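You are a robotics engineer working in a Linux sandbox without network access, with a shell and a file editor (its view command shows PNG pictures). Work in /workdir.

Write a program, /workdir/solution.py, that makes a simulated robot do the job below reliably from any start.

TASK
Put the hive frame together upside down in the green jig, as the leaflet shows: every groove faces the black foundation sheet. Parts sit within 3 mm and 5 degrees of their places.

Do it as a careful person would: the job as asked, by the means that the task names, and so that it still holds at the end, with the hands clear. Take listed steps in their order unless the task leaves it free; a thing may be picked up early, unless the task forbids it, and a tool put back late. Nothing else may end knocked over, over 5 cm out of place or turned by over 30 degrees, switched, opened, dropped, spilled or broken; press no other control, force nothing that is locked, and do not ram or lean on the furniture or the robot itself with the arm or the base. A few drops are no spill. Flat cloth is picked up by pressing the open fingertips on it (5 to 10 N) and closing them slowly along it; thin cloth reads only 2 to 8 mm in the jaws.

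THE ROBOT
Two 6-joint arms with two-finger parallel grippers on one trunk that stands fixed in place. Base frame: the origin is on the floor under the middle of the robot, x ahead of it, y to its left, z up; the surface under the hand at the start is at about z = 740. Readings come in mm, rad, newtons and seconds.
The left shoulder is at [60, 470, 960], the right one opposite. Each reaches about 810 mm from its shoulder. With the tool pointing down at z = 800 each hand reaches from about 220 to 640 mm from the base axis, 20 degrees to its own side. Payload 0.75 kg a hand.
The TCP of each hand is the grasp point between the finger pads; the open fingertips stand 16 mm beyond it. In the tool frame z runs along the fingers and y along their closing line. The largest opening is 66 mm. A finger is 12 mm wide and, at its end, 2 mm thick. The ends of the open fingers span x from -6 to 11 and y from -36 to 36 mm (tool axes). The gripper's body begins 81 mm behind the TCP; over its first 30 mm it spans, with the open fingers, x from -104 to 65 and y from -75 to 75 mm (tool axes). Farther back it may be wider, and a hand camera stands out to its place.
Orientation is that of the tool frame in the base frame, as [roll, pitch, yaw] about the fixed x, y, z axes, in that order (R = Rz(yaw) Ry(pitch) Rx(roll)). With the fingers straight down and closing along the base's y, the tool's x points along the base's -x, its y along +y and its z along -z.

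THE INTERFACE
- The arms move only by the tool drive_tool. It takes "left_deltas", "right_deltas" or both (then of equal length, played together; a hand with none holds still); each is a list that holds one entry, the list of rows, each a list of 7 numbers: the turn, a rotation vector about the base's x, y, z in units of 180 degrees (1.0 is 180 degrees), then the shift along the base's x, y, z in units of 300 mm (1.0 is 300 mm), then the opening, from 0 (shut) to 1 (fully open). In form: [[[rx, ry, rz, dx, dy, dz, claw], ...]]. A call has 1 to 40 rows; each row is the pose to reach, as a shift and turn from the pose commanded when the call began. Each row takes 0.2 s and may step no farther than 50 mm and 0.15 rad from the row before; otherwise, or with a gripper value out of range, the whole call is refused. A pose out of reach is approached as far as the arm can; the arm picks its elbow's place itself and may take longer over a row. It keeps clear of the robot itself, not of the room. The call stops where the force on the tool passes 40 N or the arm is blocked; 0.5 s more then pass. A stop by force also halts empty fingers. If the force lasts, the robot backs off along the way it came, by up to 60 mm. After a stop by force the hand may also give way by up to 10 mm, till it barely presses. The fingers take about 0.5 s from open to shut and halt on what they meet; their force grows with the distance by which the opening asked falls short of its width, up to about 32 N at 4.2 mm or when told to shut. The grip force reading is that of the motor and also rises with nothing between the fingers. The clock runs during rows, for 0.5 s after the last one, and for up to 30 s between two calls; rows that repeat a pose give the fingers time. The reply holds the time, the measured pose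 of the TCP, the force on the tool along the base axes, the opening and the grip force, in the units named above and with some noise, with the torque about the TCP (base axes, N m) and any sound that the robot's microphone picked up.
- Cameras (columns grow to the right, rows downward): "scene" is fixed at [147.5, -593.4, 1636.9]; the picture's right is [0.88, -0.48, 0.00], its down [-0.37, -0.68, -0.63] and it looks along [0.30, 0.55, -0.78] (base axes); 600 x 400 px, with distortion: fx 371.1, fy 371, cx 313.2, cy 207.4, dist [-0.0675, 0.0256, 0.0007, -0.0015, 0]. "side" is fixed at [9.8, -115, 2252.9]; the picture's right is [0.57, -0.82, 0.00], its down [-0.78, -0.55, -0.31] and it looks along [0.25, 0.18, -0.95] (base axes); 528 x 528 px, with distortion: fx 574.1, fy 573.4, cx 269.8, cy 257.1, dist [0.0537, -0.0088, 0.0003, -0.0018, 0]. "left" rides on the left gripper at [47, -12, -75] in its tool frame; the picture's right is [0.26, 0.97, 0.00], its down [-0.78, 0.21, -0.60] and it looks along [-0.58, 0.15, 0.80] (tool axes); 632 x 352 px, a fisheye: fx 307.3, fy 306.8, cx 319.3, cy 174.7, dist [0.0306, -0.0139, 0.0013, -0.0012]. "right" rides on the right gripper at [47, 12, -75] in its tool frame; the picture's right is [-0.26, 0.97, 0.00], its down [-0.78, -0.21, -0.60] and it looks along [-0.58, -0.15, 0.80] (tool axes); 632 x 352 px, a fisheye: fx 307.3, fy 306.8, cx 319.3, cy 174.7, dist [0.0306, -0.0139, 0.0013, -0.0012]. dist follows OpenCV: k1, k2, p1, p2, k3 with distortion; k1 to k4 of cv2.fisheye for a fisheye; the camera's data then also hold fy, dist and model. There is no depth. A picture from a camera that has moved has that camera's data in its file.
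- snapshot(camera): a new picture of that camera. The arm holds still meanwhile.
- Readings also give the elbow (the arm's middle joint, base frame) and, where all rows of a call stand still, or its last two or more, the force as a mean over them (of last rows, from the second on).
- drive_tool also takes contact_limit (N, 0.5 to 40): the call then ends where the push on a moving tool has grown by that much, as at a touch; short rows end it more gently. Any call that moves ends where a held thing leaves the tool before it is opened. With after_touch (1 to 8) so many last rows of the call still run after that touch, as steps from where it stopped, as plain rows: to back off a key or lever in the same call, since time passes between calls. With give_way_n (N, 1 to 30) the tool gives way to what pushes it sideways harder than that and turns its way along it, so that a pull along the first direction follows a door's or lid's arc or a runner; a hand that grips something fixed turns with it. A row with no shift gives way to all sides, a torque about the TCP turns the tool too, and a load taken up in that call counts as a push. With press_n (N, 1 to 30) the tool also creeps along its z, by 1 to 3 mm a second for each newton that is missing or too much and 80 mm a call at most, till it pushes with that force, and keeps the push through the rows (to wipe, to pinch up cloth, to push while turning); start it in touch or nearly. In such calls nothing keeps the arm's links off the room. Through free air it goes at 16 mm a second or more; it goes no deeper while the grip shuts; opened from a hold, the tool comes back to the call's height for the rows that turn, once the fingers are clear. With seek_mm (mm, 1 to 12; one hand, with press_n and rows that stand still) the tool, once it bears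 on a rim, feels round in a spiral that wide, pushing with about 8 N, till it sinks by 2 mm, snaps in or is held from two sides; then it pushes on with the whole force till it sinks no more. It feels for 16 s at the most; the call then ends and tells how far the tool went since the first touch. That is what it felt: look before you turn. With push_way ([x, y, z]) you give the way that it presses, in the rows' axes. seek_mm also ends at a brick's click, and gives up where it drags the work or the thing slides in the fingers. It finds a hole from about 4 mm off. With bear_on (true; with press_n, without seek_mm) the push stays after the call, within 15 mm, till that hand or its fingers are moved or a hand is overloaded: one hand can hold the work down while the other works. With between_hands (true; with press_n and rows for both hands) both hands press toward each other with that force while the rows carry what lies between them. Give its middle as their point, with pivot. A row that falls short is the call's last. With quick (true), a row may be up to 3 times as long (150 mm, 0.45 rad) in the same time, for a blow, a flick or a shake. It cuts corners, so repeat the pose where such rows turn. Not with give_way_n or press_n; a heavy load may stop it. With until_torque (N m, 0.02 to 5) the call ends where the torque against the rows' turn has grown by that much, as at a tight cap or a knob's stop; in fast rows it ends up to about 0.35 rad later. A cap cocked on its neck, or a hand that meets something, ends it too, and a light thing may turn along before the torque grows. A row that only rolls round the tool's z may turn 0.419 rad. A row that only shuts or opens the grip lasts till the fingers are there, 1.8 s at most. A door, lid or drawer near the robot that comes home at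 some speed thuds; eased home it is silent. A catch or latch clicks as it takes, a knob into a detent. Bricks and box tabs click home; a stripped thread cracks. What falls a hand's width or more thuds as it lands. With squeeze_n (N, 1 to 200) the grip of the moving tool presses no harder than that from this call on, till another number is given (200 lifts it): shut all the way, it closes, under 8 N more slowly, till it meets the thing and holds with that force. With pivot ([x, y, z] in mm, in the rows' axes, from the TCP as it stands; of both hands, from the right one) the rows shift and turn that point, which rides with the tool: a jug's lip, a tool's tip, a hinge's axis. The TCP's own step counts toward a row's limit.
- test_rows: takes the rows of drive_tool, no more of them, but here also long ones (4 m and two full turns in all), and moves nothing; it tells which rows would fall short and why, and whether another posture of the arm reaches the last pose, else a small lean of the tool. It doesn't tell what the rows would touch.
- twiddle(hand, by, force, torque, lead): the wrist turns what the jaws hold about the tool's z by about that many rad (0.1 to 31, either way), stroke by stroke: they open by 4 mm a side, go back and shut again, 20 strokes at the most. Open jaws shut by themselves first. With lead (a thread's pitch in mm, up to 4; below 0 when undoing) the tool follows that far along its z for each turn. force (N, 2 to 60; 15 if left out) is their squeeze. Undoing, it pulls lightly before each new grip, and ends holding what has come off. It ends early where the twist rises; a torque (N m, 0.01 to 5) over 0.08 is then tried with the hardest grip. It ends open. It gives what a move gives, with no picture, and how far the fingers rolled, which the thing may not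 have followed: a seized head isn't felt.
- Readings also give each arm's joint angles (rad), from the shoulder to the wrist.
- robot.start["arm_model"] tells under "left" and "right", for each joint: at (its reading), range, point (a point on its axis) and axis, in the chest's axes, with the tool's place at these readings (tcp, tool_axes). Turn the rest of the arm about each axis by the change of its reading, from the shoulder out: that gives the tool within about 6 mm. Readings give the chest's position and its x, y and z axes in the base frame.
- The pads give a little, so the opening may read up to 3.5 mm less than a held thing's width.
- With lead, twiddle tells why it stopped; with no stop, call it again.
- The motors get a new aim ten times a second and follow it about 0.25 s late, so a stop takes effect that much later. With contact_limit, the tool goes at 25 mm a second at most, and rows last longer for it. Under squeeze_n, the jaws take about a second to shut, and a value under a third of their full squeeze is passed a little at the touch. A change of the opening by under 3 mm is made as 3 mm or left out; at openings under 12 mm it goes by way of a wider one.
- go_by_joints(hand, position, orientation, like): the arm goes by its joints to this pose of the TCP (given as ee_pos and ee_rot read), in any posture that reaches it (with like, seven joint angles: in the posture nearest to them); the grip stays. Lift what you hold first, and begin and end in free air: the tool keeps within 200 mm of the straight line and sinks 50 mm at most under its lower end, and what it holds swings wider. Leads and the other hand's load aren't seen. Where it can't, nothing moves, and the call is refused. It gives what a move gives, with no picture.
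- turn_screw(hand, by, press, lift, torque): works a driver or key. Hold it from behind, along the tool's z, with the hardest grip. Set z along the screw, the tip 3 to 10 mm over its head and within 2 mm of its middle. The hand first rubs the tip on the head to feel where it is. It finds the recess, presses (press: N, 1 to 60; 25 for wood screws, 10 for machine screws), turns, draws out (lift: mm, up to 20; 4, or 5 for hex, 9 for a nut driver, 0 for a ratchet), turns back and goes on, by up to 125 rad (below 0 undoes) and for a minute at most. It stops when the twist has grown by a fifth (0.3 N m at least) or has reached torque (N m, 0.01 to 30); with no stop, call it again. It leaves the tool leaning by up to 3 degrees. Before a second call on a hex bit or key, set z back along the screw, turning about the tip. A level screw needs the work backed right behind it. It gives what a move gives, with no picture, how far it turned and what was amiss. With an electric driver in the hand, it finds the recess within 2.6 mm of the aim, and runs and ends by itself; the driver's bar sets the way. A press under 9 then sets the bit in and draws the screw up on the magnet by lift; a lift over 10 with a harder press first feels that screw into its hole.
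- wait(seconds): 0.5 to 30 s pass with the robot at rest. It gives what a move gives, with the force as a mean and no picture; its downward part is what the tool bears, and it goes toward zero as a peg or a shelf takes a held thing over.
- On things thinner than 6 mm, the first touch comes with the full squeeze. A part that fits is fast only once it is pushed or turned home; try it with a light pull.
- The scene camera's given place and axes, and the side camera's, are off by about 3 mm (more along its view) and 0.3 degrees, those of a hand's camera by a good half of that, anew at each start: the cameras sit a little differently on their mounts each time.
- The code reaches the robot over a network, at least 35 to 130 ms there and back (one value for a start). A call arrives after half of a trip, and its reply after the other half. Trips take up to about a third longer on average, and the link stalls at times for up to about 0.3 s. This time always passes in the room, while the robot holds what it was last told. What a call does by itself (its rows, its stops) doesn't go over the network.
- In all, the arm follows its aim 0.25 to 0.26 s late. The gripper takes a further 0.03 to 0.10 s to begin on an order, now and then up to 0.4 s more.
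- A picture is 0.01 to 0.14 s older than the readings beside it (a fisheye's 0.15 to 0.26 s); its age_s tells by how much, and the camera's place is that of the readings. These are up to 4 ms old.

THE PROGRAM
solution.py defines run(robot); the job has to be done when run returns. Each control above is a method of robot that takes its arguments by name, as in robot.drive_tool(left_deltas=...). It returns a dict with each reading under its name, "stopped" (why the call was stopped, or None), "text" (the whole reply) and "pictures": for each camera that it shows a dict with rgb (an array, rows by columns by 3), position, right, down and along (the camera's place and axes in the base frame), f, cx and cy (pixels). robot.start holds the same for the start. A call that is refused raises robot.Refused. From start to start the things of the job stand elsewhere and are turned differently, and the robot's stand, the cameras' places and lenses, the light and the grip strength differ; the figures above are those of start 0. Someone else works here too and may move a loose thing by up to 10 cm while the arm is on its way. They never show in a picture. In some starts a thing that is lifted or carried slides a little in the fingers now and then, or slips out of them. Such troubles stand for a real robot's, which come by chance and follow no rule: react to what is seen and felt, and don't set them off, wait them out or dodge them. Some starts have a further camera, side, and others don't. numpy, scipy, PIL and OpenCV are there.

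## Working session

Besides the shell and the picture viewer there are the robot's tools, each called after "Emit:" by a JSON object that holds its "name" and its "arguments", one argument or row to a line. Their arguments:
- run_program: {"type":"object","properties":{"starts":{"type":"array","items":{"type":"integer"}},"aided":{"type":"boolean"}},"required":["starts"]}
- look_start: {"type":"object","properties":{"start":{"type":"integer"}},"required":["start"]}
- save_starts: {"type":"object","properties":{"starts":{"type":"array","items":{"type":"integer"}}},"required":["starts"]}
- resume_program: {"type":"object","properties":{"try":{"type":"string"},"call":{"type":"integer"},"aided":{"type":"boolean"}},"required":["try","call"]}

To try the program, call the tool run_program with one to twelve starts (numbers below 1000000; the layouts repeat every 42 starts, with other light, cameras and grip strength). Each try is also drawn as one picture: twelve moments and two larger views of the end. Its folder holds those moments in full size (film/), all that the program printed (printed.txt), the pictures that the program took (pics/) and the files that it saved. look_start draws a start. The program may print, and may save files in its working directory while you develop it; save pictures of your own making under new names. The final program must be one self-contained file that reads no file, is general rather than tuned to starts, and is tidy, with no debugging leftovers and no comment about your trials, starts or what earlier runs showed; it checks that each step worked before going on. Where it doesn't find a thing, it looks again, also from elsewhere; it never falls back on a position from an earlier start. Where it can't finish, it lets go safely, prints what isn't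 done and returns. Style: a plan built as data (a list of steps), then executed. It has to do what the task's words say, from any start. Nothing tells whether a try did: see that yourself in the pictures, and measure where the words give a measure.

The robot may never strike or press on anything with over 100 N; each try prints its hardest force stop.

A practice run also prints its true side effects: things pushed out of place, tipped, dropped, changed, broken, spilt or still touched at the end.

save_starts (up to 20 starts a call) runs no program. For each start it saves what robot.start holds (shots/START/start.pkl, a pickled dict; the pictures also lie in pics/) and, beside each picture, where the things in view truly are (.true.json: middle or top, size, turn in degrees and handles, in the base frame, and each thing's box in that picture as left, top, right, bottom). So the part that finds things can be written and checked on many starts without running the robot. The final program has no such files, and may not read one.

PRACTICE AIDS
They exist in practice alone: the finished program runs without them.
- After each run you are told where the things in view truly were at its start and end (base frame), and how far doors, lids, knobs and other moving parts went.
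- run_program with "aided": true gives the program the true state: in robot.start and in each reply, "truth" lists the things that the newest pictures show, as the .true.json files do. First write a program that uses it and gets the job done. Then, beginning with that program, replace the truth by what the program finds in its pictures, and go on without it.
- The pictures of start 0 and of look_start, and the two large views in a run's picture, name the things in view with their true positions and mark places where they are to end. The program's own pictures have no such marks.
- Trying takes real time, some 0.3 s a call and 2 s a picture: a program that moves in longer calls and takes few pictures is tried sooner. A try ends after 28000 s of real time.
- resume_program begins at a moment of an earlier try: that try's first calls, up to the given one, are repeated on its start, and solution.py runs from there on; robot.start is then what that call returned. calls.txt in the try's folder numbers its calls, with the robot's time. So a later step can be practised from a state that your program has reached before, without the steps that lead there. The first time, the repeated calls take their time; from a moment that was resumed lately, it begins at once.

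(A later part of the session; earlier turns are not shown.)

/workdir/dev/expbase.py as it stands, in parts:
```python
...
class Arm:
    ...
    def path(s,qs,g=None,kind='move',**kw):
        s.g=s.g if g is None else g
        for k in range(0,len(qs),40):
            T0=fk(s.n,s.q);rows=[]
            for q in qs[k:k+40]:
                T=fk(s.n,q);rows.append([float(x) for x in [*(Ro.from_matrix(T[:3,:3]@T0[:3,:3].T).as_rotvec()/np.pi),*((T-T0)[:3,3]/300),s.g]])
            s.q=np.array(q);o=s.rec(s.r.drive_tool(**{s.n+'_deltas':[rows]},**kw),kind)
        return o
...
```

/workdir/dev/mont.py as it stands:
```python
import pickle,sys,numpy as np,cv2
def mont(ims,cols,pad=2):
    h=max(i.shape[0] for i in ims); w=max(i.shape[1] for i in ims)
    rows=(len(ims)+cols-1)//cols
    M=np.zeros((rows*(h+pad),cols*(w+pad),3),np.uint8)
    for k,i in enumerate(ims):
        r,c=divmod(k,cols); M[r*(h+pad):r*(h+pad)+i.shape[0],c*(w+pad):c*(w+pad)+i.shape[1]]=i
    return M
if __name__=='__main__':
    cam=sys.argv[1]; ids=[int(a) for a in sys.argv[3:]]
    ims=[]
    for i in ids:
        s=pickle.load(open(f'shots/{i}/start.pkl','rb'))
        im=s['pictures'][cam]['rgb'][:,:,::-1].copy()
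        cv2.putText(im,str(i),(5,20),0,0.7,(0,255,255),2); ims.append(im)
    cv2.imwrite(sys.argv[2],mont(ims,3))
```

```bash
cd /workdir; cat dev/vis.py dev/models.py
```

```text
import numpy as np, cv2, itertools
from scipy.spatial import ConvexHull
from scipy.spatial.transform import Rotation as Ro
TABLE,GREEN,BROWN,PALE,BLACK,FINGER,OTHER=range(7)
def rot(v): return Ro.from_rotvec(v).as_matrix()
def Rz(a): return rot([0,0,np.radians(a)])
def Ry(a): return rot([0,np.radians(a),0])
def Rx(a): return rot([np.radians(a),0,0])
def pose(p=(0,0,0),R=np.eye(3)):
    T=np.eye(4);T[:3,:3]=R;T[:3,3]=p;return T
def inv(T): return pose(-T[:3,:3].T@T[:3,3],T[:3,:3].T)
def app(T,P): return np.asarray(P)@T[:3,:3].T+T[:3,3]
def twist(x): return pose(x[3:],rot(x[:3]))
def untwist(T): return np.r_[Ro.from_matrix(T[:3,:3]).as_rotvec(),T[:3,3]]
def box(x0,x1,y0,y1,z0,z1): return np.array(list(itertools.product((x0,x1),(y0,y1),(z0,z1))),float)
class Cam:
    def __init__(s,p):
        s.rgb=p['rgb'];s.h,s.w=s.rgb.shape[:2];s.f=np.array([p['f'],p['fy']]);s.c=np.array([p['cx'],p['cy']]);s.k=np.array(p['dist'],float);s.fish=p['model']=='fisheye'
        U,_,V=np.linalg.svd(np.array([p['right'],p['down'],p['along']]).T)
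        s.T=pose(p['position'],U@V)
    def proj(s,P):
        k=s.k
        if s.fish:
            r=np.hypot(P[...,0],P[...,1])+1e-9;th=np.minimum(np.arctan2(r,P[...,2]),1.5);t2=th*th
            return P[...,:2]*(th*(1+t2*(k[0]+t2*(k[1]+t2*(k[2]+t2*k[3]))))/r)[...,None]*s.f+s.c
        z=np.maximum(P[...,2],1e-3);x=np.clip(P[...,0]/z,-1.5,1.5);y=np.clip(P[...,1]/z,-1.5,1.5);r2=x*x+y*y;g=1+r2*(k[0]+r2*(k[1]+r2*k[4]))
        return np.stack([x*g+2*k[2]*x*y+k[3]*(r2+2*x*x),y*g+k[2]*(r2+2*y*y)+2*k[3]*x*y],-1)*s.f+s.c
    def rays(s,uv):
        m=(np.asarray(uv,float)-s.c)/s.f;k=s.k
        if s.fish:
            rd=np.hypot(m[...,0],m[...,1])+1e-9;th=rd
            for _ in range(6):
                t2=th*th;th=rd/(1+t2*(k[0]+t2*(k[1]+t2*(k[2]+t2*k[3]))))
            return np.concatenate([m*(np.sin(th)/rd)[...,None],np.cos(th)[...,None]],-1)
        d=np.concatenate([m,np.ones(m.shape[:-1]+(1,))],-1)
        for _ in range(8): d[...,:2]+=(uv-s.proj(d))/s.f
        return d/np.linalg.norm(d,axis=-1,keepdims=True)
class Shape:
    def __init__(s,pieces,step=2.5):
        s.mat=np.array([m for m,_ in pieces]);s.verts=np.vstack([v for _,v in pieces])
        planes=[];ed=[];base=0
        for k,(m,v) in enumerate(pieces):
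            eq=ConvexHull(v).equations;u=[]
            for e in eq:
                if not any(np.abs(e-f).max()<1e-4 for f in u): u.append(e)
            u=np.array(u);planes.append(u);on=np.abs(v@u[:,:3].T+u[:,3])<1e-4
            for i,j in itertools.combinations(range(len(v)),2):
                if (on[i]&on[j]).sum()>=2: ed.append((base+i,base+j))
            base+=len(v)
        F=max(map(len,planes));s.planes=np.array([np.vstack([p]+[p[:1]]*(F-len(p))) for p in planes])
        I=[]
        for i,j in ed:
            n=int(max(1,round(np.linalg.norm(s.verts[i]-s.verts[j])/step)))
            I+=[(i,j,(a+.5)/n) for a in range(n)]
        I=np.array(I);s.i=I[:,0].astype(int);s.j=I[:,1].astype(int);s.t=I[:,2:]
        P,D=s.points(s.verts)
        a=np.cross(D,[.31,.57,.76]);a/=np.linalg.norm(a,axis=1,keepdims=True);b=np.cross(D,a)
        ang=(np.arange(36)+.37)*np.pi/18
        ring=P[:,None]+.12*(a[:,None]*np.cos(ang)[:,None]+b[:,None]*np.sin(ang)[:,None])
        m=np.zeros(ring.shape[:2],int)
        for mat,pl in zip(s.mat,s.planes): m[(ring@pl[:,:3].T+pl[:,3]).max(-1)<0]=mat
        occ=(m>0).sum(1);two=np.array([len(set(r)-{0})>1 for r in m])
        keep=(occ<36)&((np.abs(occ-18)>1)|two)
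        idx=np.flatnonzero(keep);_,first=np.unique(np.round(P[idx]*2),axis=0,return_index=True);idx=np.sort(idx[first])
        s.i,s.j,s.t,s.P,s.D=s.i[idx],s.j[idx],s.t[idx],P[idx],D[idx]
        s.lo,s.hi=s.verts.min(0),s.verts.max(0)
    def points(s,V):
        D=V[s.j]-V[s.i];return V[s.i]+D*s.t,D/np.linalg.norm(D,axis=1,keepdims=True)
    def cast(s,o,d):
        t=np.full(len(d),np.inf);face=np.full(len(d),-1)
        with np.errstate(all='ignore'):
            a=(s.lo-o)/d;b=(s.hi-o)/d
            sel=np.flatnonzero(np.maximum(a,b).min(1)>np.maximum(np.minimum(a,b).max(1),0))
            if not len(sel): return t,face
            den=np.einsum('nc,kfc->nkf',d[sel],s.planes[...,:3],optimize=True);q=-(s.planes[...,:3]@o+s.planes[...,3])/den
        qi=np.where(den<0,q,-np.inf);tin=qi.max(2);tout=np.where(den>=0,q,np.inf).min(2)
        tin[(tin>tout)|(tin<0)]=np.inf;k=tin.argmin(1);n=np.arange(len(sel))
        t[sel]=tin[n,k];face[sel]=k*s.planes.shape[1]+qi[n,k].argmax(1)
        return t,face
def cast(scene,d):
    """scene: list of (shape, pose in camera frame)"""
    t=np.full(len(d),np.inf);mat=np.zeros(len(d),int);who=np.full(len(d),-1);nrm=np.zeros((len(d),3))
    for n,(sh,T) in enumerate(scene):
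        tt,f=sh.cast(inv(T)[:3,3],d@T[:3,:3]);b=tt<t
        t[b]=tt[b];mat[b]=sh.mat[f[b]//sh.planes.shape[1]];who[b]=n;nrm[b]=sh.planes.reshape(-1,4)[f[b],:3]@T[:3,:3].T
    return t,mat,who,nrm
def visible(cam,scene,n):
    sh,T=scene[n];P=app(T,sh.P);r=np.linalg.norm(P,axis=1);uv=cam.proj(P)
    ok=(uv>3).all(1)&(uv[:,0]<cam.w-4)&(uv[:,1]<cam.h-4)&(P[:,2]>5)
    idx=np.flatnonzero(ok);t=cast(scene,P[idx]/r[idx,None])[0]
    return idx[t>r[idx]-.4]
def sample(img,uv):
    sh=uv.shape[:-1];m=uv.reshape(sh[0],-1,2).astype(np.float32)
    return cv2.remap(img,m[...,0],m[...,1],cv2.INTER_LINEAR,borderMode=cv2.BORDER_REPLICATE).reshape(sh+img.shape[2:])
def draw(cam,scene,sc=2,crop=None,flip=None,base=None):
    im=cv2.resize(cam.rgb[:,:,::-1],None,fx=sc,fy=sc,interpolation=cv2.INTER_CUBIC)
    cols=[(0,0,255),(255,0,0),(255,0,255),(255,255,0),(0,255,255),(0,128,255),(255,128,0),(128,0,255),(0,255,0)]*3
    for n,(sh,T) in enumerate(scene):
        idx=visible(cam,scene,n)
        for u,v in (cam.proj(app(T,sh.P[idx]))+.5)*sc-.5:
            cv2.circle(im,(int(u*16),int(v*16)),10 if sc<3 else 16,cols[n],-1,cv2.LINE_AA,4)
    if crop: im=im[int(crop[1]*sc):int(crop[3]*sc),int(crop[0]*sc):int(crop[2]*sc)]
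    return im[::-1,::-1].copy() if (cam.fish if flip is None else flip) else im
def sig(x): return 1/(1+np.exp(-np.clip(x,-30,30)))
def classes(cam):
    im=cv2.GaussianBlur(cam.rgb.astype(np.float32),(0,0),.7)+6
    lg=np.log(im);a=lg[...,0]-lg[...,1];b=lg[...,1]-lg[...,2];L=lg[...,1]
    ok=(im.min(-1)>60)&(im.max(-1)<235);sa,sb,sL=a[ok][::7],b[ok][::7],L[ok][::7]
    c=np.array([.04,.04])
    for r in(.2,.15,.1,.08,.06):
        w=np.hypot(sa-c[0],sb-c[1])<r
        if w.sum()>30: c=np.array([np.median(sa[w]),np.median(sb[w])]);L0=np.median(sL[w])
    a=a-c[0];b=b-c[1];L=L-L0
    green=sig((-a-.17)/.04)*sig((b-.1)/.05)
    brown=sig((a-.21)/.04)*sig((b-.2)/.05)*sig((L+1.25)/.1)
    dark=sig((-L-.62)/.1)*(1-green)*(1-brown)
    pale=np.maximum(sig((b-.13)/.03)*sig((L+.5)/.1),sig((L-.42)/.05))*(1-green)*(1-brown)
    table=np.clip(1-green-brown-dark-pale,0,1)
    cam.cls=np.stack([table,green,brown,pale,dark],-1).astype(np.float32);cam.wb=(c,L0)
    return cam.cls
def prep(cam):
    classes(cam);cam.img=cv2.GaussianBlur(cam.rgb.astype(np.float32),(0,0),.6)
    cam.c4=np.ascontiguousarray(cam.cls[...,1:]);cam.free=np.ones((cam.h,cam.w),np.float32)
def cls_at(cam,uv):
    c=sample(cam.c4,uv);return np.concatenate([1-c.sum(-1,keepdims=True),c],-1)
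def edges(cam,scene,n):
    sh,T=scene[n];idx=visible(cam,scene,n)
    P=app(T,sh.P[idx]);uv=cam.proj(P);d=cam.proj(P+.5*sh.D[idx]@T[:3,:3].T)-uv;ln=np.linalg.norm(d,axis=1)
    d/=ln[:,None]+1e-9;nr=d[:,::-1]*[1,-1]
    side=[cast(scene,cam.rays(uv+s*nr)) for s in(-1.2,1.2)]
    m0,m1=side[0][1],side[1][1];same=(m0==m1)&((side[0][3]*side[1][3]).sum(1)>.9)
    ok=(ln>.08)&~same&(m0!=FINGER)&(m1!=FINGER)
    if len(uv): ok&=sample(cam.free,uv[:,None])[:,0]>.99
    return dict(idx=idx[ok],uv=uv[ok],nr=nr[ok],m0=m0[ok],m1=m1[ok],len=ln[ok]*2)
def search(cam,e,reach,creases=False):
    N=len(e['uv'])
    if not N: return np.zeros(0),np.zeros(0)
    s=np.arange(-reach-3,reach+3.01,.5);uv=e['uv'][:,None]+s[:,None]*e['nr'][:,None];tg=e['nr'][:,None,::-1]*[1,-1]
    prof=sum(sample(cam.img,uv+k*tg) for k in(-1,0,1))/3;c=cls_at(cam,uv);r=np.arange(N)
    g=np.linalg.norm(prof[:,2:]-prof[:,:-2],axis=-1);g=np.pad(g,((0,0),(1,1)))
    p0,p1=c[r,:,e['m0']]*(e['m0']>0)[:,None],c[r,:,e['m1']]*(e['m1']>0)[:,None];q=p0-p1
    pol=np.zeros_like(g);pol[:,6:-6]=(q[:,:-12]+q[:,2:-10]-q[:,10:-2]-q[:,12:])/2/np.maximum((e['m0']>0)*1+(e['m1']>0),1)[:,None]
    cre=e['m0']==e['m1']
    pol[cre,6:-6]=np.minimum(p0[cre,2:-10],p0[cre,10:-2])*(.6 if creases else 0)
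    free=sample(cam.free,uv)>.99
    peak=np.zeros(g.shape,bool);peak[:,1:-1]=(g[:,1:-1]>=g[:,:-2])&(g[:,1:-1]>g[:,2:])
    sc=peak*free*np.clip(pol,0,1)*g/(g+10)*np.exp(-.5*(s/reach)**2)
    k=np.clip(sc.argmax(1),2,len(s)-3);a,b,d=g[r,k-2],g[r,k],g[r,k+2]
    off=s[k]+np.clip(.5*(a-d)/np.minimum(a-2*b+d,-1e-3),-.5,.5)
    w=sc[r,k];w[(w<.15)|(b<4)]=0
    return off,w
def shift_search(cam,es,reach):
    uv=np.vstack([e['uv'] for e in es]);nr=np.vstack([e['nr'] for e in es]);m0=np.hstack([e['m0'] for e in es]);m1=np.hstack([e['m1'] for e in es])
    k=np.flatnonzero(m0!=m1);k=k[::max(1,len(k)//400)];uv,nr,m0,m1=uv[k],nr[k],m0[k],m1[k]
    C=cv2.GaussianBlur(cam.cls*cam.free[...,None],(0,0),2);C[...,0]=0;pad=reach+8;C=np.pad(C,((pad,pad),(pad,pad),(0,0)))
    acc=np.zeros((2*reach+1,)*2,np.float32)
    for s in(-1,1):
        for (u,v),a,b in zip(np.round(uv+s*3*nr).astype(int)+8,m0,m1):
            W=C[v:v+2*reach+1,u:u+2*reach+1];acc+=s*(W[...,b]-W[...,a])
    v,u=np.unravel_index(acc.argmax(),acc.shape);return np.array([u-reach,v-reach]),acc.max()/len(uv)
from vis import *
D0=dict(jL=150,jW=50,jH=12,pxi0=82,pxi1=92.4,pxo0=104,pxo1=114,py0=14.2,py1=26,pH=55,pcx=3,pcy=3,pcz=6,sx0=121.5,sx1=130,sy=14,sH=15,
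 tL=120.65,tW=13.5,tH=19,tlug=10,tn0=93.2,tn1=103.6,tnW=11,tg=2.3,tgd=6,tgc=1,
 bL=103.2,bW=12.5,bH=10,bn0=93.2,bnW=9.5,bg=2.3,bgd=5,
 rL=90,rW=55,rH=10,rx0=65,rx1=75,rrW=55,rtop=20,
 kL=100,kW=60,kH=10,kex=50,key=-30,kew=15,kg=5.5,kt=4,ktop=42,ksx=55,ksy=35,ksw=8,ksg=2.2,kst=5,kstop=42,
 eH=159,eW=17.5,ew=14,eT=4.75,ez0=52,ez1=60,ef=11.3,efd=10,en=10,end=10,eg=2.3,egd=3.5,efw=6,efh=8,
 sL=95.5,sHh=141,sT=1.5,sc=3)
def mirror(v,sx=(1,-1),sy=(1,-1)): return [v*[a,b,1] for a in sx for b in sy]
def prism_y(xz,y0,y1): return np.array([(x,y,z) for x,z in xz for y in (y0,y1)],float)
def prism_x(yz,x0,x1): return np.array([(x,y,z) for y,z in yz for x in (x0,x1)],float)
class A:
    def __init__(s,d): s.__dict__.update(d)
def jig(d):
    d=A(d);out=[(GREEN,box(-d.jL,d.jL,-d.jW,d.jW,-d.jH,0))]
    for far,near,c in ((d.pxi0,d.pxi1,-d.pcx),(d.pxo1,d.pxo0,d.pcx)):
        v=np.array([(x,y,0) for x in (far,near) for y in (d.py0,d.py1)]+[(near,d.py0,d.pH-d.pcz),(near,d.py1,d.pH-d.pcz),(far,d.py0,d.pH-d.pcz)]+[(x,y,d.pH) for x in (far,near+c) for y in (d.py0+d.pcy,d.py1)],float)
        out+=[(BROWN,m) for m in mirror(v)]
    return out+[(BROWN,m) for m in mirror(box(d.sx0,d.sx1,-d.sy,d.sy,0,d.sH),sy=(1,))]
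def top(d):
    d=A(d);z=d.tH-d.tgd
    o=[box(-d.tn0,d.tn0,-d.tW,d.tW,0,z)]+mirror(box(d.tn0,d.tn1,-d.tnW,d.tnW,0,d.tlug),sy=(1,))+mirror(box(d.tn1,d.tL,-d.tW,d.tW,0,d.tlug),sy=(1,))
    o+=mirror(prism_x([(d.tg,z),(d.tW,z),(d.tW,d.tH),(d.tg+d.tgc,d.tH),(d.tg,d.tH-2)],-d.tn0,d.tn0),sx=(1,))
    return [(PALE,v) for v in o]
def bottom(d):
    d=A(d)
    o=[box(-d.bn0,d.bn0,-d.bW,d.bW,d.bgd,d.bH)]+mirror(box(-d.bn0,d.bn0,d.bg,d.bW,0,d.bgd),sx=(1,))+mirror(box(d.bn0,d.bL,-d.bnW,d.bnW,d.bgd,d.bH),sy=(1,))+mirror(box(d.bn0,d.bL,d.bg,d.bnW,0,d.bgd))
    return [(PALE,v) for v in o]
def rest(d):
    d=A(d);return [(BROWN,v) for v in [box(-d.rL,d.rL,-d.rW,d.rW,0,d.rH)]+mirror(box(d.rx0,d.rx1,-d.rrW,d.rrW,d.rH,d.rtop),sy=(1,))]
def rack(d):
    d=A(d);o=[box(-d.kL,d.kL,-d.kW,d.kW,0,d.kH)]
    for s in(1,-1):
        o+=mirror(box(d.kex-d.kew,d.kex+d.kew,d.key+s*d.kg,d.key+s*(d.kg+d.kt),d.kH,d.ktop),sy=(1,))
        o+=mirror(box(d.ksx-d.ksw,d.ksx+d.ksw,d.ksy+s*d.ksg,d.ksy+s*(d.ksg+d.kst),d.kH,d.kstop),sy=(1,))
    return [(BROWN,v) for v in o]
def endbar(d):
    """x across the width, groove on the -y face"""
    d=A(d);zt=d.eH-d.end;yg=-d.eT+d.egd
    o=mirror(box(d.ef,d.eW,-d.eT,d.eT,0,d.efd),sy=(1,))+mirror(box(d.en,d.ew,-d.eT,d.eT,zt,d.eH),sy=(1,))
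    o+=mirror(prism_y([(d.eg,d.efd),(d.eW,d.efd),(d.eW,d.ez0),(d.ew,d.ez1),(d.eg,d.ez1)],-d.eT,d.eT),sy=(1,))
    o+=mirror(prism_y([(d.eg,d.ez1),(d.ew,d.ez1),(d.ew,zt),(d.efw,zt),(d.eg,zt-d.efh)],-d.eT,d.eT),sy=(1,))
    o+=[box(-d.efw,d.efw,yg,d.eT,d.efd,zt)]
    return [(PALE,v) for v in o]
def sheet(d):
    d=A(d);L,H,c=d.sL,d.sHh,d.sc
    return [(BLACK,prism_y([(-L+c,0),(L-c,0),(L,c),(L,H-c),(L-c,H),(-L+c,H),(-L,H-c),(-L,c)],-d.sT,d.sT))]
MAKE=dict(jig=jig,top=top,bottom=bottom,rest=rest,rack=rack,end=endbar,sheet=sheet)
```

```bash
cd /workdir; cat dev/expbase.py dev/exp4.py dev/dry.py dev/g1.py
```

```text
import numpy as np, pickle, time, cv2
from scipy.spatial.transform import Rotation as Ro
def rot(v): return Ro.from_rotvec(v).as_matrix()
def Rz(a): return rot([0,0,np.radians(a)])
def Ry(a): return rot([0,np.radians(a),0])
def Rx(a): return rot([np.radians(a),0,0])
def pose(p=(0,0,0),R=np.eye(3)):
    T=np.eye(4);T[:3,:3]=R;T[:3,3]=p;return T
def inv(T): return pose(-T[:3,:3].T@T[:3,3],T[:3,:3].T)
def frame(z,x):
    z=np.array(z,float);z/=np.linalg.norm(z);x=np.array(x,float);x-=z*(x@z);x/=np.linalg.norm(x);return np.array([x,np.cross(z,x),z]).T
DOWN=np.diag([-1.,1.,-1.])
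LIM=np.array([[-3.05,3.05],[-1.81,1.22],[.2,3.1],[-3.0,3.0],[.15,2.15],[-3.0,3.0]])
def fk(h,q):
    s=1 if h=='right' else -1
    R=rot([0,0,s*q[0]])@rot([0,q[1],0]);p=np.array([60,-470*s,960.])+R@[59.5,0,300];R=R@rot([0,q[2],0]);p=p+R@[0,0,300]
    R=R@rot([0,0,s*q[3]])@rot([0,q[4],0])@rot([0,0,s*q[5]]);return pose(p+R@[0,0,199.7],R)
def ik(h,T):
    s=1 if h=='right' else -1
    w=T[:3,3]-199.7*T[:3,2]-[60,-470*s,960];d=np.linalg.norm(w);L1=np.hypot(59.5,300);al=np.arctan2(59.5,300)
    if d>604: return None
    q1=np.arctan2(w[1],w[0]);e=np.arccos((d*d-L1*L1-300**2)/(600*L1));q2=np.arctan2(np.hypot(w[0],w[1]),w[2])-np.arctan2(300*np.sin(e),L1+300*np.cos(e))-al;q3=e+al
    M=(rot([0,0,q1])@rot([0,q2+q3,0])).T@T[:3,:3]
    q=np.array([s*q1,q2,q3,s*np.arctan2(M[1,2],M[0,2]),np.arccos(M[2,2]),s*np.arctan2(M[2,1],-M[2,0])])
    return q if (q>LIM[:,0]).all() and (q<LIM[:,1]).all() else None
LOG=[];MOV=[]
class Arm:
    def __init__(s,robot,n):
        s.r=robot;s.n=n;st=robot.start;s.g=1.
        s.q=ik(n,pose(st[n+'_ee_pos'],DOWN));T=fk(n,s.q)
        s.rec(robot.go_by_joints(hand=n,position=T[:3,3].tolist(),orientation=Ro.from_matrix(T[:3,:3]).as_euler('xyz').tolist()),'sync')
    def rec(s,o,kind):
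        MOV.append(dict(h=s.n,q=s.q.copy(),g=s.g,kind=kind,read={k:v for k,v in o.items() if k!='pictures'}))
        x=[l for l in o['text'].split('\n') if not any(l.startswith(k) for k in('t:','left_','right_','chest','right joints','left joints'))]
        if x or o['stopped']: print(s.n,kind,x,o['stopped'])
        return o
    def path(s,qs,g=None,kind='move',**kw):
        s.g=s.g if g is None else g
        for k in range(0,len(qs),40):
            T0=fk(s.n,s.q);rows=[]
            for q in qs[k:k+40]:
                T=fk(s.n,q);rows.append([float(x) for x in [*(Ro.from_matrix(T[:3,:3]@T0[:3,:3].T).as_rotvec()/np.pi),*((T-T0)[:3,3]/300),s.g]])
            s.q=np.array(q);o=s.rec(s.r.drive_tool(**{s.n+'_deltas':[rows]},**kw),kind)
        return o
    def goq(s,q,g=None,hold=1,kind='move',step=35,**kw):
        Ts=[fk(s.n,s.q+(q-s.q)*t) for t in np.linspace(0,1,11)]
        n=max(max(np.linalg.norm((a-b)[:3,3])/step,Ro.from_matrix(a[:3,:3]@b[:3,:3].T).magnitude()/.13) for a,b in zip(Ts,Ts[1:]));n=max(1,int(np.ceil(n*10)))
        return s.path([s.q+(q-s.q)*k/n for k in range(1,n+1)]+[q]*hold,g,kind,**kw)
    def go(s,p,R,**kw):
        q=ik(s.n,pose(p,R));assert q is not None,(s.n,p,R);return s.goq(q,**kw)
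    def snap(s,tag,cam=None):
        cam=cam or s.n;o=s.r.snapshot(camera=cam)
        LOG.append(dict(tag=tag,cam=cam,pic=dict(o['pictures'][cam]),read=MOV[-1]['read'],truth=o.get('truth')))
def run(robot):
    try:
        L=Arm(robot,'left');R=Arm(robot,'right')
        R.go([330,-200,1050],DOWN)
        R.go([500,-70,960],frame([0,1,-.8],[0,1,1]));q0=R.q.copy()
        for k in range(8): R.goq(q0,hold=0,kind='zero')
        for k in range(3): R.goq(q0,hold=5,kind='zero5')
        q=q0.copy()
        for j,st in((0,.0015),(1,.003),(4,.002)):
            for s in [1]*10+[-1]*14:
                q[j]+=s*st;R.goq(q.copy(),hold=0,kind=f'ramp{j}')
    finally:
        pickle.dump(LOG,open('log.pkl','wb'));pickle.dump(MOV,open('mov.pkl','wb'))
import sys,pickle;sys.path.insert(0,'/workdir')
import solution
class Fake:
    start=pickle.load(open('/workdir/shots/0/start.pkl','rb'))
    def __getattr__(s,n): return lambda **k: s.start
import os;os.chdir('/tmp');solution.run(Fake());print('ok')
import sys;sys.path.insert(0,'dev')
from vis import *
from expbase import fk
from kin import joints,readpose
from mont import mont
import pickle
CAL=dict(right=np.array([0.78,-0.05,0.62,-1.55,-1.49,0.61,0.17,-0.09,0.,-0.95,0.9,-1.02]),left=np.array([1.32,0.08,-0.33,-3.05,-0.07,2.25,-0.12,-0.01,-0.02,-1.18,-0.16,0.6]))
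def truetool(r,h): return fk(h,joints(r,h)+np.radians(CAL[h][:6]))
def truecam(e,cam):
    h=e['cam'];r=e['read'];return truetool(r,h)@pose(CAL[h][9:],rot(np.radians(CAL[h][6:9])))@inv(readpose(r,h))@cam.T
if __name__=='__main__':
  L=pickle.load(open('runs/007_start0/log.pkl','rb'));ims=[]
  for e in L:
    cam=Cam(e['pic']);T=inv(truecam(e,cam))@truetool(e['read'],'left');o=inv(T)[:3,3];az=np.degrees(np.arctan2(o[1],o[0]));print(e['tag'],o.round(),round(az))
    k=int(round(az/90))
    if abs(az-90*k)>21: continue
    s=2.2;a,z=np.meshgrid(np.arange(-140,110,1/s),np.arange(-210,30,1/s))
    P=np.stack([a*(k%2),a*(1-k%2),z],-1);im=sample(cam.rgb[:,:,::-1].astype(np.float32),cam.proj(app(T,P)));im=(np.clip(im/170,0,1)**.7*255).astype(np.uint8)
    for g in range(-200,110,20):
        cv2.line(im,(int((g+140)*s),0),(int((g+140)*s),999),(0,0,255) if g==0 else (255,200,100),1);cv2.line(im,(0,int((g+210)*s)),(999,int((g+210)*s)),(0,0,255) if g==0 else (255,200,100),1)
    cv2.putText(im,f"{e['tag']} {'xy'[1-k%2]} {o.round()}",(5,20),0,.6,(0,255,255),2);ims.append(im)
  cv2.imwrite('view/a.png',mont(ims,3))
```

View /workdir/start0/pics/000_scene.png

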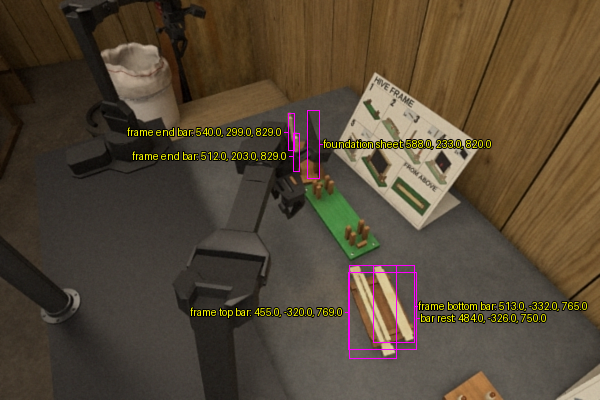

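```bash
cd /workdir; cat dev/bundle.py dev/b1.py dev/kin.py dev/k1.py dev/mont.py dev/showlog.py dev/jigdist.py dev/mkmask.py; python -c "
import pickle
d=pickle.load(open('dev/b1.pkl','rb'))
print(type(d), len(d))
for x in d:
    if isinstance(x,dict) and 'jL' in x: print({k:round(float(v),2) for k,v in x.items()})
print(pickle.load(open('dev/jigs.pkl','rb')))
"; cat shots/0/pics/000_scene.true.json | head -80; ls shots/0/pics
```

```text
import sys;sys.path.insert(0,'dev')
from models import *
from mont import mont
import pickle,os
def jac(cam,P,nr):
    uv=cam.proj(P);return np.stack([((cam.proj(P+d)-uv)*nr).sum(1) for d in np.eye(3)*.01],1)*100
def bundle(views,objs,D,free,sched,objsig,camsig=(.05,8)):
    """views: list of dict(cam,T,use); objs: name->[kind,T]"""
    names=list(objs);nv=len(views);no=len(names);nd=len(free);Dp=dict(D);O0={n:objs[n][1].copy() for n in names}
    for reach,cre,dofree in sched:
        S={k:Shape(MAKE[k](D)) for k in set(o[0] for o in objs.values())}
        dP={k:{} for k in S}
        if dofree:
          for k in S:
            for j,f in enumerate(free):
                V=np.vstack([v for _,v in MAKE[k]({**D,f:D[f]+.01})]);d=(S[k].points(V)[0]-S[k].P)*100
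                if np.abs(d).max()>1e-6: dP[k][j]=d
        N=6*nv+6*no+nd+1;H=np.zeros((N,N));g=np.zeros(N);allr=[]
        for vi,v in enumerate(views):
            cam=v['cam'];Ti=inv(v['T']);use=[n for n in names if n in v.get('use',names)];scene=[(S[objs[n][0]],Ti@objs[n][1]) for n in use];v['scene']=scene;v['n']=0
            for si,n in enumerate(use):
                e=edges(cam,scene,si);off,w=search(cam,e,reach,cre)
                if not len(off): continue
                off=off-0
                sh,T=scene[si];Po=sh.P[e['idx']];P=app(T,Po);G=jac(cam,P,e['nr']);Go=G@T[:3,:3]
                lum=np.array([1,1,1,2,0,0,0]);sgn=np.sign(lum[e['m0']]-lum[e['m1']])*((e['m0']==PALE)|(e['m1']==PALE))
                off=off-sgn*D['bias']
                w=w/(1+(off/(reach/4))**2)**2*np.minimum(e['len']*2.5/3,1)/max(.5,reach/4)**2;v['n']+=(w>0).sum()
                J=np.zeros((len(off),N));J[:,6*vi:6*vi+6]=-np.hstack([np.cross(P,G),G]);oi=6*nv+6*names.index(n);J[:,oi:oi+6]=np.hstack([np.cross(Po,Go),Go])
                for j,d in dP[objs[n][0]].items(): J[:,6*nv+6*no+j]=(Go*d[e['idx']]).sum(1)
                J[:,-1]=sgn*dofree
                H+=J.T@(J*w[:,None]);g+=J.T@(w*off);allr.append(off[w>0])
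            lam=np.repeat([1/camsig[0]**2,1/camsig[1]**2],3);sl=slice(6*vi,6*vi+6);H[sl,sl]+=np.diag(lam);g[sl]-=lam*untwist(inv(cam.T)@v['T'])
        for k,n in enumerate(names):
            lam=1/np.array(objsig[n])**2;sl=slice(6*nv+6*k,6*nv+6*k+6);H[sl,sl]+=np.diag(lam);g[sl]-=lam*untwist(inv(O0[n])@objs[n][1])
        for j,f in enumerate(free): H[6*nv+6*no+j,6*nv+6*no+j]+=1/3**2;g[6*nv+6*no+j]-=(D[f]-Dp[f])/3**2
        H[-1,-1]+=1
        x=np.linalg.solve(H,g)
        for vi,v in enumerate(views): v['T']=v['T']@twist(x[6*vi:6*vi+6])
        for k,n in enumerate(names): objs[n][1]=objs[n][1]@twist(x[6*nv+6*k:6*nv+6*k+6])
        for j,f in enumerate(free): D[f]+=np.clip(x[6*nv+6*no+j],-1.5,1.5)
        for f in('tgc','pcx','pcy','sc'): D[f]=max(D[f],.3)
        D['bias']+=x[-1]
        r=np.hstack(allr);print(reach,'med',np.median(np.abs(r)).round(2),len(r),flush=True)
    sd=np.sqrt(np.diag(np.linalg.inv(H)))
    print(' '.join(f'{f}={D[f]:.2f}({sd[6*nv+6*no+j]:.2f})' for j,f in enumerate(free)),'bias',D['bias'])
def coarse(v,objs,D,S):
    cam=v['cam'];best=None
    for roll in(-4,-2,0,2,4):
        T=v['T']@pose(R=Rz(roll));scene=[(S[k],inv(T)@To) for n,(k,To) in objs.items() if n in v.get('use',objs)]
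        es=[edges(cam,scene,i) for i in range(len(scene))];sh,sc=shift_search(cam,es,40)
        c=np.vstack([e['uv'] for e in es]).mean(0);a,b=cam.rays(np.array([c+sh,c]))
        if best is None or sc>best[0]: best=(sc,T@pose(R=rot(np.cross(a,b))),roll,sh)
    v['T']=best[1];return best
if __name__=='__main__':
    L=pickle.load(open('runs/005_start0/log.pkl','rb'));M=pickle.load(open('dev/mask0.pkl','rb'));D=dict(D0,bias=0)
    P=lambda p,y: pose(p,Rz(y))
    objs=dict(jig=['jig',P((540,-22,752),-90)],top=['top',P((455,-320,760),-102)],bottom=['bottom',P((513,-332,760),-102)],rest=['rest',P((484,-326,740),-102)],rack=['rack',P((555,243,740),-106)],
      e1=['end',P((540,299,750),-106)],e2=['end',P((512,203,750),-106)],sheet=['sheet',P((588,233,750),-106)])
    S={k:Shape(MAKE[k](D)) for k in MAKE};views=[]
    for e in L[1:]:
        cam=Cam(e['pic']);prep(cam);cam.free=M[e['cam']];v=dict(cam=cam,T=cam.T.copy(),tag=e['tag'],e=e);b=coarse(v,objs,D,S);print(e['tag'],b[0].round(2),b[2:]);views.append(v)
    sig_={n:[1e-4,1e-4,.005,.3,.3,.01] for n in objs};sig_['jig']=[1e-4,1e-4,.01,10,10,.01]
    for n in('e1','e2','sheet'): sig_[n]=[.02,.01,.01,.5,.5,.1]
    bundle(views,objs,D,[],[(12,0,0)]*2+[(8,0,0)]*2,sig_)
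    pickle.dump((views,objs,D,sig_),open('dev/b0.pkl','wb'))
    cv2.imwrite('view/a.png',mont([draw(v['cam'],v['scene'],1.5) for v in views if v['tag'] in('rest1','jig2','jig3','jig4','rack1','rack11')],2))
import sys;sys.path.insert(0,'dev')
from bundle import *
views,objs,D,sig_=pickle.load(open('dev/b0.pkl','rb'))
D.update(rx0=67,rx1=77,rrW=50,ktop=42)
fixed='tL eH rL kL kW rW sL sHh sT jH rtop kH kex key ksy'.split()
free=[f for f in D0 if f not in fixed]
bundle(views,objs,D,free,[(6,0,1)]*3+[(4,1,1)]*3+[(2,1,1)]*5,sig_)
pickle.dump((views,objs,D,sig_),open('dev/b1.pkl','wb'))
for n,(k,T) in objs.items(): print(n,T[:3,3].round(2),Ro.from_matrix(T[:3,:3]).as_euler('xyz',degrees=True).round(2))
for v in views:
    r=v['e']['read'];h=v['e']['cam'];Tt=pose(r[h+'_ee_pos'],Ro.from_euler('xyz',r[h+'_ee_rot']).as_matrix());M=inv(Tt)@v['cam'].T;Tr=v['T']@inv(M)
    print(v['tag'],v['n'],(Tr[:3,3]-Tt[:3,3]).round(1),np.degrees(untwist(Tr@inv(Tt))[:3]).round(2),np.round(r[h+'_joint angles'],2),M[:3,3].round(1))
from vis import *
class Chain:
    def __init__(s,start,hand):
        m=start['arm_model'][hand];J=[0,1,3,4,5,6]
        s.chest=pose(start['chest position'],np.array(start['chest axes']).T)
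        s.at=np.array(m['at'])[J];s.lim=np.array(m['range'])[J];s.pt=np.array(m['point'])[J];s.ax=np.array(m['axis'])[J];s.ax/=np.linalg.norm(s.ax,axis=1,keepdims=True)
        U,_,V=np.linalg.svd(np.array(m['tool_axes']).T);s.tool=pose(m['tcp'],U@V)
    def fk(s,q,full=False):
        T=s.chest.copy();A=[];P=[]
        for a,p,d in zip(s.ax,s.pt,np.asarray(q)-s.at):
            A.append(T[:3,:3]@a);P.append(app(T,p));R=rot(a*d);T=T@pose(p-R@p,R)
        T=T@s.tool
        return (T,np.array(A),np.array(P)) if full else T
    def jac(s,q):
        T,A,P=s.fk(q,True);return T,np.vstack([A.T,np.cross(A,T[:3,3]-P).T])
    def ik(s,Tt,q):
        q=np.array(q,float)
        for _ in range(30):
            T,J=s.jac(q);e=np.r_[Ro.from_matrix(Tt[:3,:3]@T[:3,:3].T).as_rotvec(),Tt[:3,3]-T[:3,3]];W=np.array([200]*3+[1]*3)
            J=J*W[:,None];q+=np.clip(np.linalg.solve(J.T@J+np.eye(6)*.1,J.T@(e*W)),-.3,.3)
        return q
def joints(r,h): return np.array(r[h+'_joint angles'])[[0,1,3,4,5,6]]
def readpose(r,h): return pose(r[h+'_ee_pos'],Ro.from_euler('xyz',r[h+'_ee_rot']).as_matrix())
import sys;sys.path.insert(0,'dev')
from bundle import *
from kin import *
np.set_printoptions(precision=2,suppress=True,linewidth=160)
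views,objs,D,sig_=pickle.load(open('dev/b1.pkl','rb'))
st=pickle.load(open('shots/0/start.pkl','rb'))
for h in('right','left'):
    ch=Chain(st,h);rows=[];ys=[]
    print(h,'zero pose');T,A,P=ch.fk(np.zeros(6),True);print(T,A,P,sep='\n')
    for v in views:
        if v['e']['cam']!=h: continue
        r=v['e']['read'];q=joints(r,h);Tt=readpose(r,h);T,J=ch.jac(q);_,A,P=ch.fk(q,True)
        M=inv(Tt)@v['cam'].T;Tr=v['T']@inv(M)
        y=np.r_[untwist(Tr@inv(Tt))[:3],Tr[:3,3]-Tt[:3,3]]
        B=np.zeros((6,6));B[:3,:3]=Tt[:3,:3];B[3:,3:]=Tt[:3,:3]
        com=Tt[:3,3]-100*Tt[:3,2];tau=np.cross(com-P,[0,0,-1.])
        tau=(tau*A).sum(1)/300
        rows.append((J,B,J*tau));ys.append(y)
    W=np.array([1/.002]*3+[1/.5]*3)
    for name,mk,pr in(('joint',lambda J,B,G:J,[.05]*6),('joint+tool',lambda J,B,G:np.hstack([J,B]),[.05]*6+[.005]*3+[2]*3),('joint+TOOL',lambda J,B,G:np.hstack([J,B]),[.05]*6+[.05]*3+[10]*3),('joint+TOOL+grav',lambda J,B,G:np.hstack([J,B,G]),[.05]*6+[.05]*3+[10]*3+[.02]*6)):
        X=np.vstack([mk(*r)*W[:,None] for r in rows]);Y=np.hstack([y*W for y in ys]);x=np.linalg.solve(X.T@X+np.diag(1/np.array(pr)**2),X.T@Y)
        res=((Y-X@x).reshape(-1,6)/W);print(name,'x',x*np.where(np.array(pr)<1,57.3,1),'rms',res.std(0)*([57.3]*3+[1]*3))
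import pickle,sys,numpy as np,cv2
def mont(ims,cols,pad=2):
    h=max(i.shape[0] for i in ims); w=max(i.shape[1] for i in ims)
    rows=(len(ims)+cols-1)//cols
    M=np.zeros((rows*(h+pad),cols*(w+pad),3),np.uint8)
    for k,i in enumerate(ims):
        r,c=divmod(k,cols); M[r*(h+pad):r*(h+pad)+i.shape[0],c*(w+pad):c*(w+pad)+i.shape[1]]=i
    return M
if __name__=='__main__':
    cam=sys.argv[1]; ids=[int(a) for a in sys.argv[3:]]
    ims=[]
    for i in ids:
        s=pickle.load(open(f'shots/{i}/start.pkl','rb'))
        im=s['pictures'][cam]['rgb'][:,:,::-1].copy()
        cv2.putText(im,str(i),(5,20),0,0.7,(0,255,255),2); ims.append(im)
    cv2.imwrite(sys.argv[2],mont(ims,3))
import pickle,sys,cv2
sys.path.insert(0,'/workdir/dev')
from mont import mont
L=pickle.load(open(sys.argv[1],'rb')); sc=float(sys.argv[3]); cols=int(sys.argv[4]); tags=sys.argv[5:]
ims=[]
for e in L:
    if any(e['tag']==t or (t.endswith('*') and e['tag'].startswith(t[:-1])) for t in tags):
        im=e['pic']['rgb'][::-1,::-1,::-1] if e['cam'] in('left','right') else e['pic']['rgb'][:,:,::-1]
        im=cv2.resize(im.copy(),None,fx=sc,fy=sc,interpolation=cv2.INTER_CUBIC)
        cv2.putText(im,e['tag'],(5,20),0,0.7,(0,255,255),2); ims.append(im)
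cv2.imwrite(sys.argv[2],mont(ims,cols))
import sys;sys.path.insert(0,'dev')
from models import *
import pickle,json,glob
res={}
for i in range(32):
    s=pickle.load(open(f'shots/{i}/start.pkl','rb'))
    xs=np.arange(300,800,2.);ys=np.arange(-350,400,2.)
    G=np.stack(np.meshgrid(xs,ys,indexing='ij'),-1);P=np.concatenate([G,np.full(G.shape[:2]+(1,),752.)],-1)
    acc=0
    for c in('scene','side'):
        cam=Cam(s['pictures'][c]);uv=cam.proj(app(inv(cam.T),P));col=sample(cam.rgb.astype(np.float32),uv)+5
        g=(col[...,1]>1.25*col[...,0])&(col[...,1]>1.25*col[...,2])
        grey=(~g)&(col.max(-1)>70)
        acc=acc+g*1.0-.3*grey
    best=(-1e9,)
    for yaw in np.arange(-125,-55,1.):
        K=np.zeros((171,171),np.float32);R=Rz(yaw)[:2,:2]
        pts=np.array([[150,50],[150,-50],[-150,-50],[-150,50]])@R.T/2+85
        cv2.fillConvexPoly(K,(pts[:,::-1]*16).astype(np.int32),1,8,4)
        r=cv2.filter2D(acc.astype(np.float32),-1,K,borderType=cv2.BORDER_CONSTANT);k=np.unravel_index(r.argmax(),r.shape)
        if r.max()>best[0]: best=(r.max(),xs[k[0]],ys[k[1]],yaw)
    print(i,np.round(best),'dist R,L',round(np.hypot(best[1]-60,best[2]+470)),round(np.hypot(best[1]-60,best[2]-470)));res[i]=best[1:]
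pickle.dump(res,open('dev/jigs.pkl','wb'))
import sys;sys.path.insert(0,'dev')
from vis import *
import pickle
L=pickle.load(open('runs/005_start0/log.pkl','rb'));M={}
for c in('left','right'):
    mx=np.percentile(np.array([e['pic']['rgb'].max(-1) for e in L if e['cam']==c]),85,axis=0)
    m=(mx<100).astype(np.uint8);m=cv2.morphologyEx(m,cv2.MORPH_CLOSE,np.ones((41,41),np.uint8));M[c]=1-cv2.dilate(m,np.ones((9,9),np.uint8)).astype(np.float32)
pickle.dump(M,open('dev/mask0.pkl','wb'))
{"time_s": 0.0, "things": [{"name": "frame top bar", "centre": [455.0, -320.0, 769.0], "size": [241.0, 27.0, 19.0], "yaw": -102.0, "tilt": 0, "foot_top_z": [760.0, 779.0], "box": [349, 265, 396, 358]}, {"name": "frame end bar", "centre": [540.0, 299.0, 829.0], "size": [35.0, 10.0, 159.0], "yaw": -106.0, "tilt": 0, "foot_top_z": [750.0, 909.0], "box": [288, 113, 294, 150]}, {"name": "frame end bar", "centre": [512.0, 203.0, 829.0], "size": [35.0, 10.0, 159.0], "yaw": -106.0, "tilt": 0, "foot_top_z": [750.0, 909.0], "box": [293, 133, 299, 171]}, {"name": "foundation sheet", "centre": [588.0, 233.0, 820.0], "size": [191.0, 3.0, 141.0], "yaw": -106.0, "tilt": 0, "foot_top_z": [750.0, 891.0], "box": [307, 110, 319, 178]}, {"name": "frame bottom bar", "centre": [513.0, -332.0, 765.0], "size": [206.0, 25.0, 10.0], "yaw": -102.0, "tilt": 0, "foot_top_z": [760.0, 770.0], "box": [373, 265, 414, 342]}, {"name": "bar rest", "centre": [484.0, -326.0, 750.0], "size": [180.0, 110.0, 20.0], "yaw": -102.0, "tilt": 0, "foot_top_z": [740.0, 760.0], "box": [348, 272, 416, 349]}]}000_left.json
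000_left.png
000_left.true.json
000_right.json
000_right.png
000_right.true.json
000_scene.json
000_scene.png
000_scene.true.json
000_side.json
000_side.png
000_side.true.jsonTraceback (most recent call last):
  File "<string>", line 3, in <module>
    d=pickle.load(open('dev/b1.pkl','rb'))
ModuleNotFoundError: No module named 'vis'
```

```bash
cd /workdir; python -c "
import sys;sys.path.insert(0,'dev')
import pickle
d=pickle.load(open('dev/b1.pkl','rb'))
print({k:round(float(v),2) for k,v in d[2].items()})
print({k:tuple(round(float(x)) for x in v) for k,v in pickle.load(open('dev/jigs.pkl','rb')).items()})
L=pickle.load(open('runs/005_start0/log.pkl','rb'));print([e['tag'] for e in L])
import json
for i in range(32):
    th={}
    for c in ('scene','side','left','right'):
        for t in json.load(open(f'shots/{i}/pics/000_{c}.true.json'))['things']:
            th[(t['name'],tuple(t['centre']))]=t
    print(i,[(k[0][:9],[int(x) for x in k[1][:2]],int(t['yaw'])) for k,t in th.items() if k[0] in ('bar rest','parts rack') or 'leaf' in k[0]])
"; python dev/showlog.py runs/005_start0/log.pkl view/a.png 1.4 2 jig2 jig3 jig4 rack1 rack11 rest1
```

```text
{'jL': 150.12, 'jW': 50.08, 'jH': 12.0, 'pxi0': 80.25, 'pxi1': 92.24, 'pxo0': 103.4, 'pxo1': 115.3, 'py0': 14.63, 'py1': 27.83, 'pH': 55.55, 'pcx': 2.8, 'pcy': 1.51, 'pcz': 6.66, 'sx0': 123.37, 'sx1': 132.78, 'sy': 14.48, 'sH': 15.67, 'tL': 120.65, 'tW': 13.57, 'tH': 18.25, 'tlug': 9.62, 'tn0': 92.47, 'tn1': 103.4, 'tnW': 10.64, 'tg': 2.69, 'tgd': 8.49, 'tgc': 0.3, 'bL': 103.09, 'bW': 12.63, 'bH': 9.1, 'bn0': 92.21, 'bnW': 9.39, 'bg': 2.85, 'bgd': 4.67, 'rL': 90.0, 'rW': 55.0, 'rH': 8.72, 'rx0': 67.46, 'rx1': 76.05, 'rrW': 48.61, 'rtop': 20.0, 'kL': 100.0, 'kW': 60.0, 'kH': 10.0, 'kex': 50.0, 'key': -30.0, 'kew': 15.05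, 'kg': 4.31, 'kt': 4.2, 'ktop': 40.03, 'ksx': 56.74, 'ksy': 35.0, 'ksw': 5.52, 'ksg': 3.54, 'kst': 5.81, 'kstop': 41.14, 'eH': 159.0, 'eW': 17.63, 'ew': 14.22, 'eT': 4.91, 'ez0': 58.35, 'ez1': 65.99, 'ef': 11.3, 'efd': 10.0, 'en': 9.91, 'end': 9.51, 'eg': 2.12, 'egd': 3.13, 'efw': 5.41, 'efh': 6.19, 'sL': 95.5, 'sHh': 141.0, 'sT': 1.5, 'sc': 3.87, 'bias': 0.33}
{0: (538, -24, -90), 1: (538, -70, -90), 2: (542, -64, -90), 3: (540, 28, -91), 4: (590, 134, -90), 5: (586, -20, -90), 6: (540, -30, -90), 7: (540, 88, -90), 8: (544, 32, -90), 9: (538, -22, -90), 10: (532, -24, -90), 11: (542, 80, -90), 12: (536, 34, -90), 13: (536, -70, -90), 14: (546, 24, -89), 15: (540, 28, -90), 16: (588, 24, -90), 17: (544, 30, -90), 18: (584, 30, -90), 19: (594, -16, -89), 20: (584, -70, -90), 21: (536, 24, -90), 22: (534, -22, -90), 23: (538, 30, -90), 24: (540, 124, -90), 25: (536, 30, -90), 26: (536, 28, -90), 27: (536, 28, -90), 28: (534, 30, -90), 29: (536, -52, -90), 30: (536, 80, -90), 31: (590, 28, -90)}
['first', 'rest0', 'rest1', 'rest2', 'rest3', 'rest4', 'rest5', 'rest6', 'rest7', 'jig0', 'jig1', 'jig2', 'jig3', 'jig4', 'jig5', 'jig6', 'jig7', 'rack0', 'rack1', 'rack2', 'rack3', 'rack4', 'rack5', 'rack6', 'rack7', 'rack8', 'rack9', 'rack10', 'rack11']
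0 [('bar rest', [484, -326], -102)]
1 [('bar rest', [417, -301], -60), ('hive fram', [718, -173], -93)]
2 [('bar rest', [527, -335], -118)]
3 [('bar rest', [561, -266], -125), ('hive fram', [704, 95], -93)]
4 [('bar rest', [599, -207], -70)]
5 [('bar rest', [473, -287], -92)]
6 [('bar rest', [431, -319], -67)]
7 [('bar rest', [538, -264], -75)]
8 [('bar rest', [425, -279], -95)]
9 [('bar rest', [499, -360], -100), ('hive fram', [727, -58], -84)]
10 [('bar rest', [472, -292], -85)]
11 [('bar rest', [546, -219], -117)]
12 [('bar rest', [623, -262], -91)]
13 [('bar rest', [547, -345], -58)]
14 [('bar rest', [535, -261], -112)]
15 []
16 [('bar rest', [599, -298], -122)]
17 [('bar rest', [461, -295], -87)]
18 [('bar rest', [503, -298], -74)]
19 [('bar rest', [513, -356], -59)]
20 []
21 [('hive fram', [717, 96], -91), ('bar rest', [612, -316], -107)]
22 [('bar rest', [438, -321], -74)]
23 [('bar rest', [599, -301], -82)]
24 [('bar rest', [496, -172], -126)]
25 [('bar rest', [440, -259], -74), ('hive fram', [785, 130], -82)]
26 [('bar rest', [476, -237], -82)]
27 [('bar rest', [445, -284], -84)]
28 [('bar rest', [482, -315], -115)]
29 []
30 [('bar rest', [442, -155], -113)]
31 [('bar rest', [518, -229], -70)]
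```

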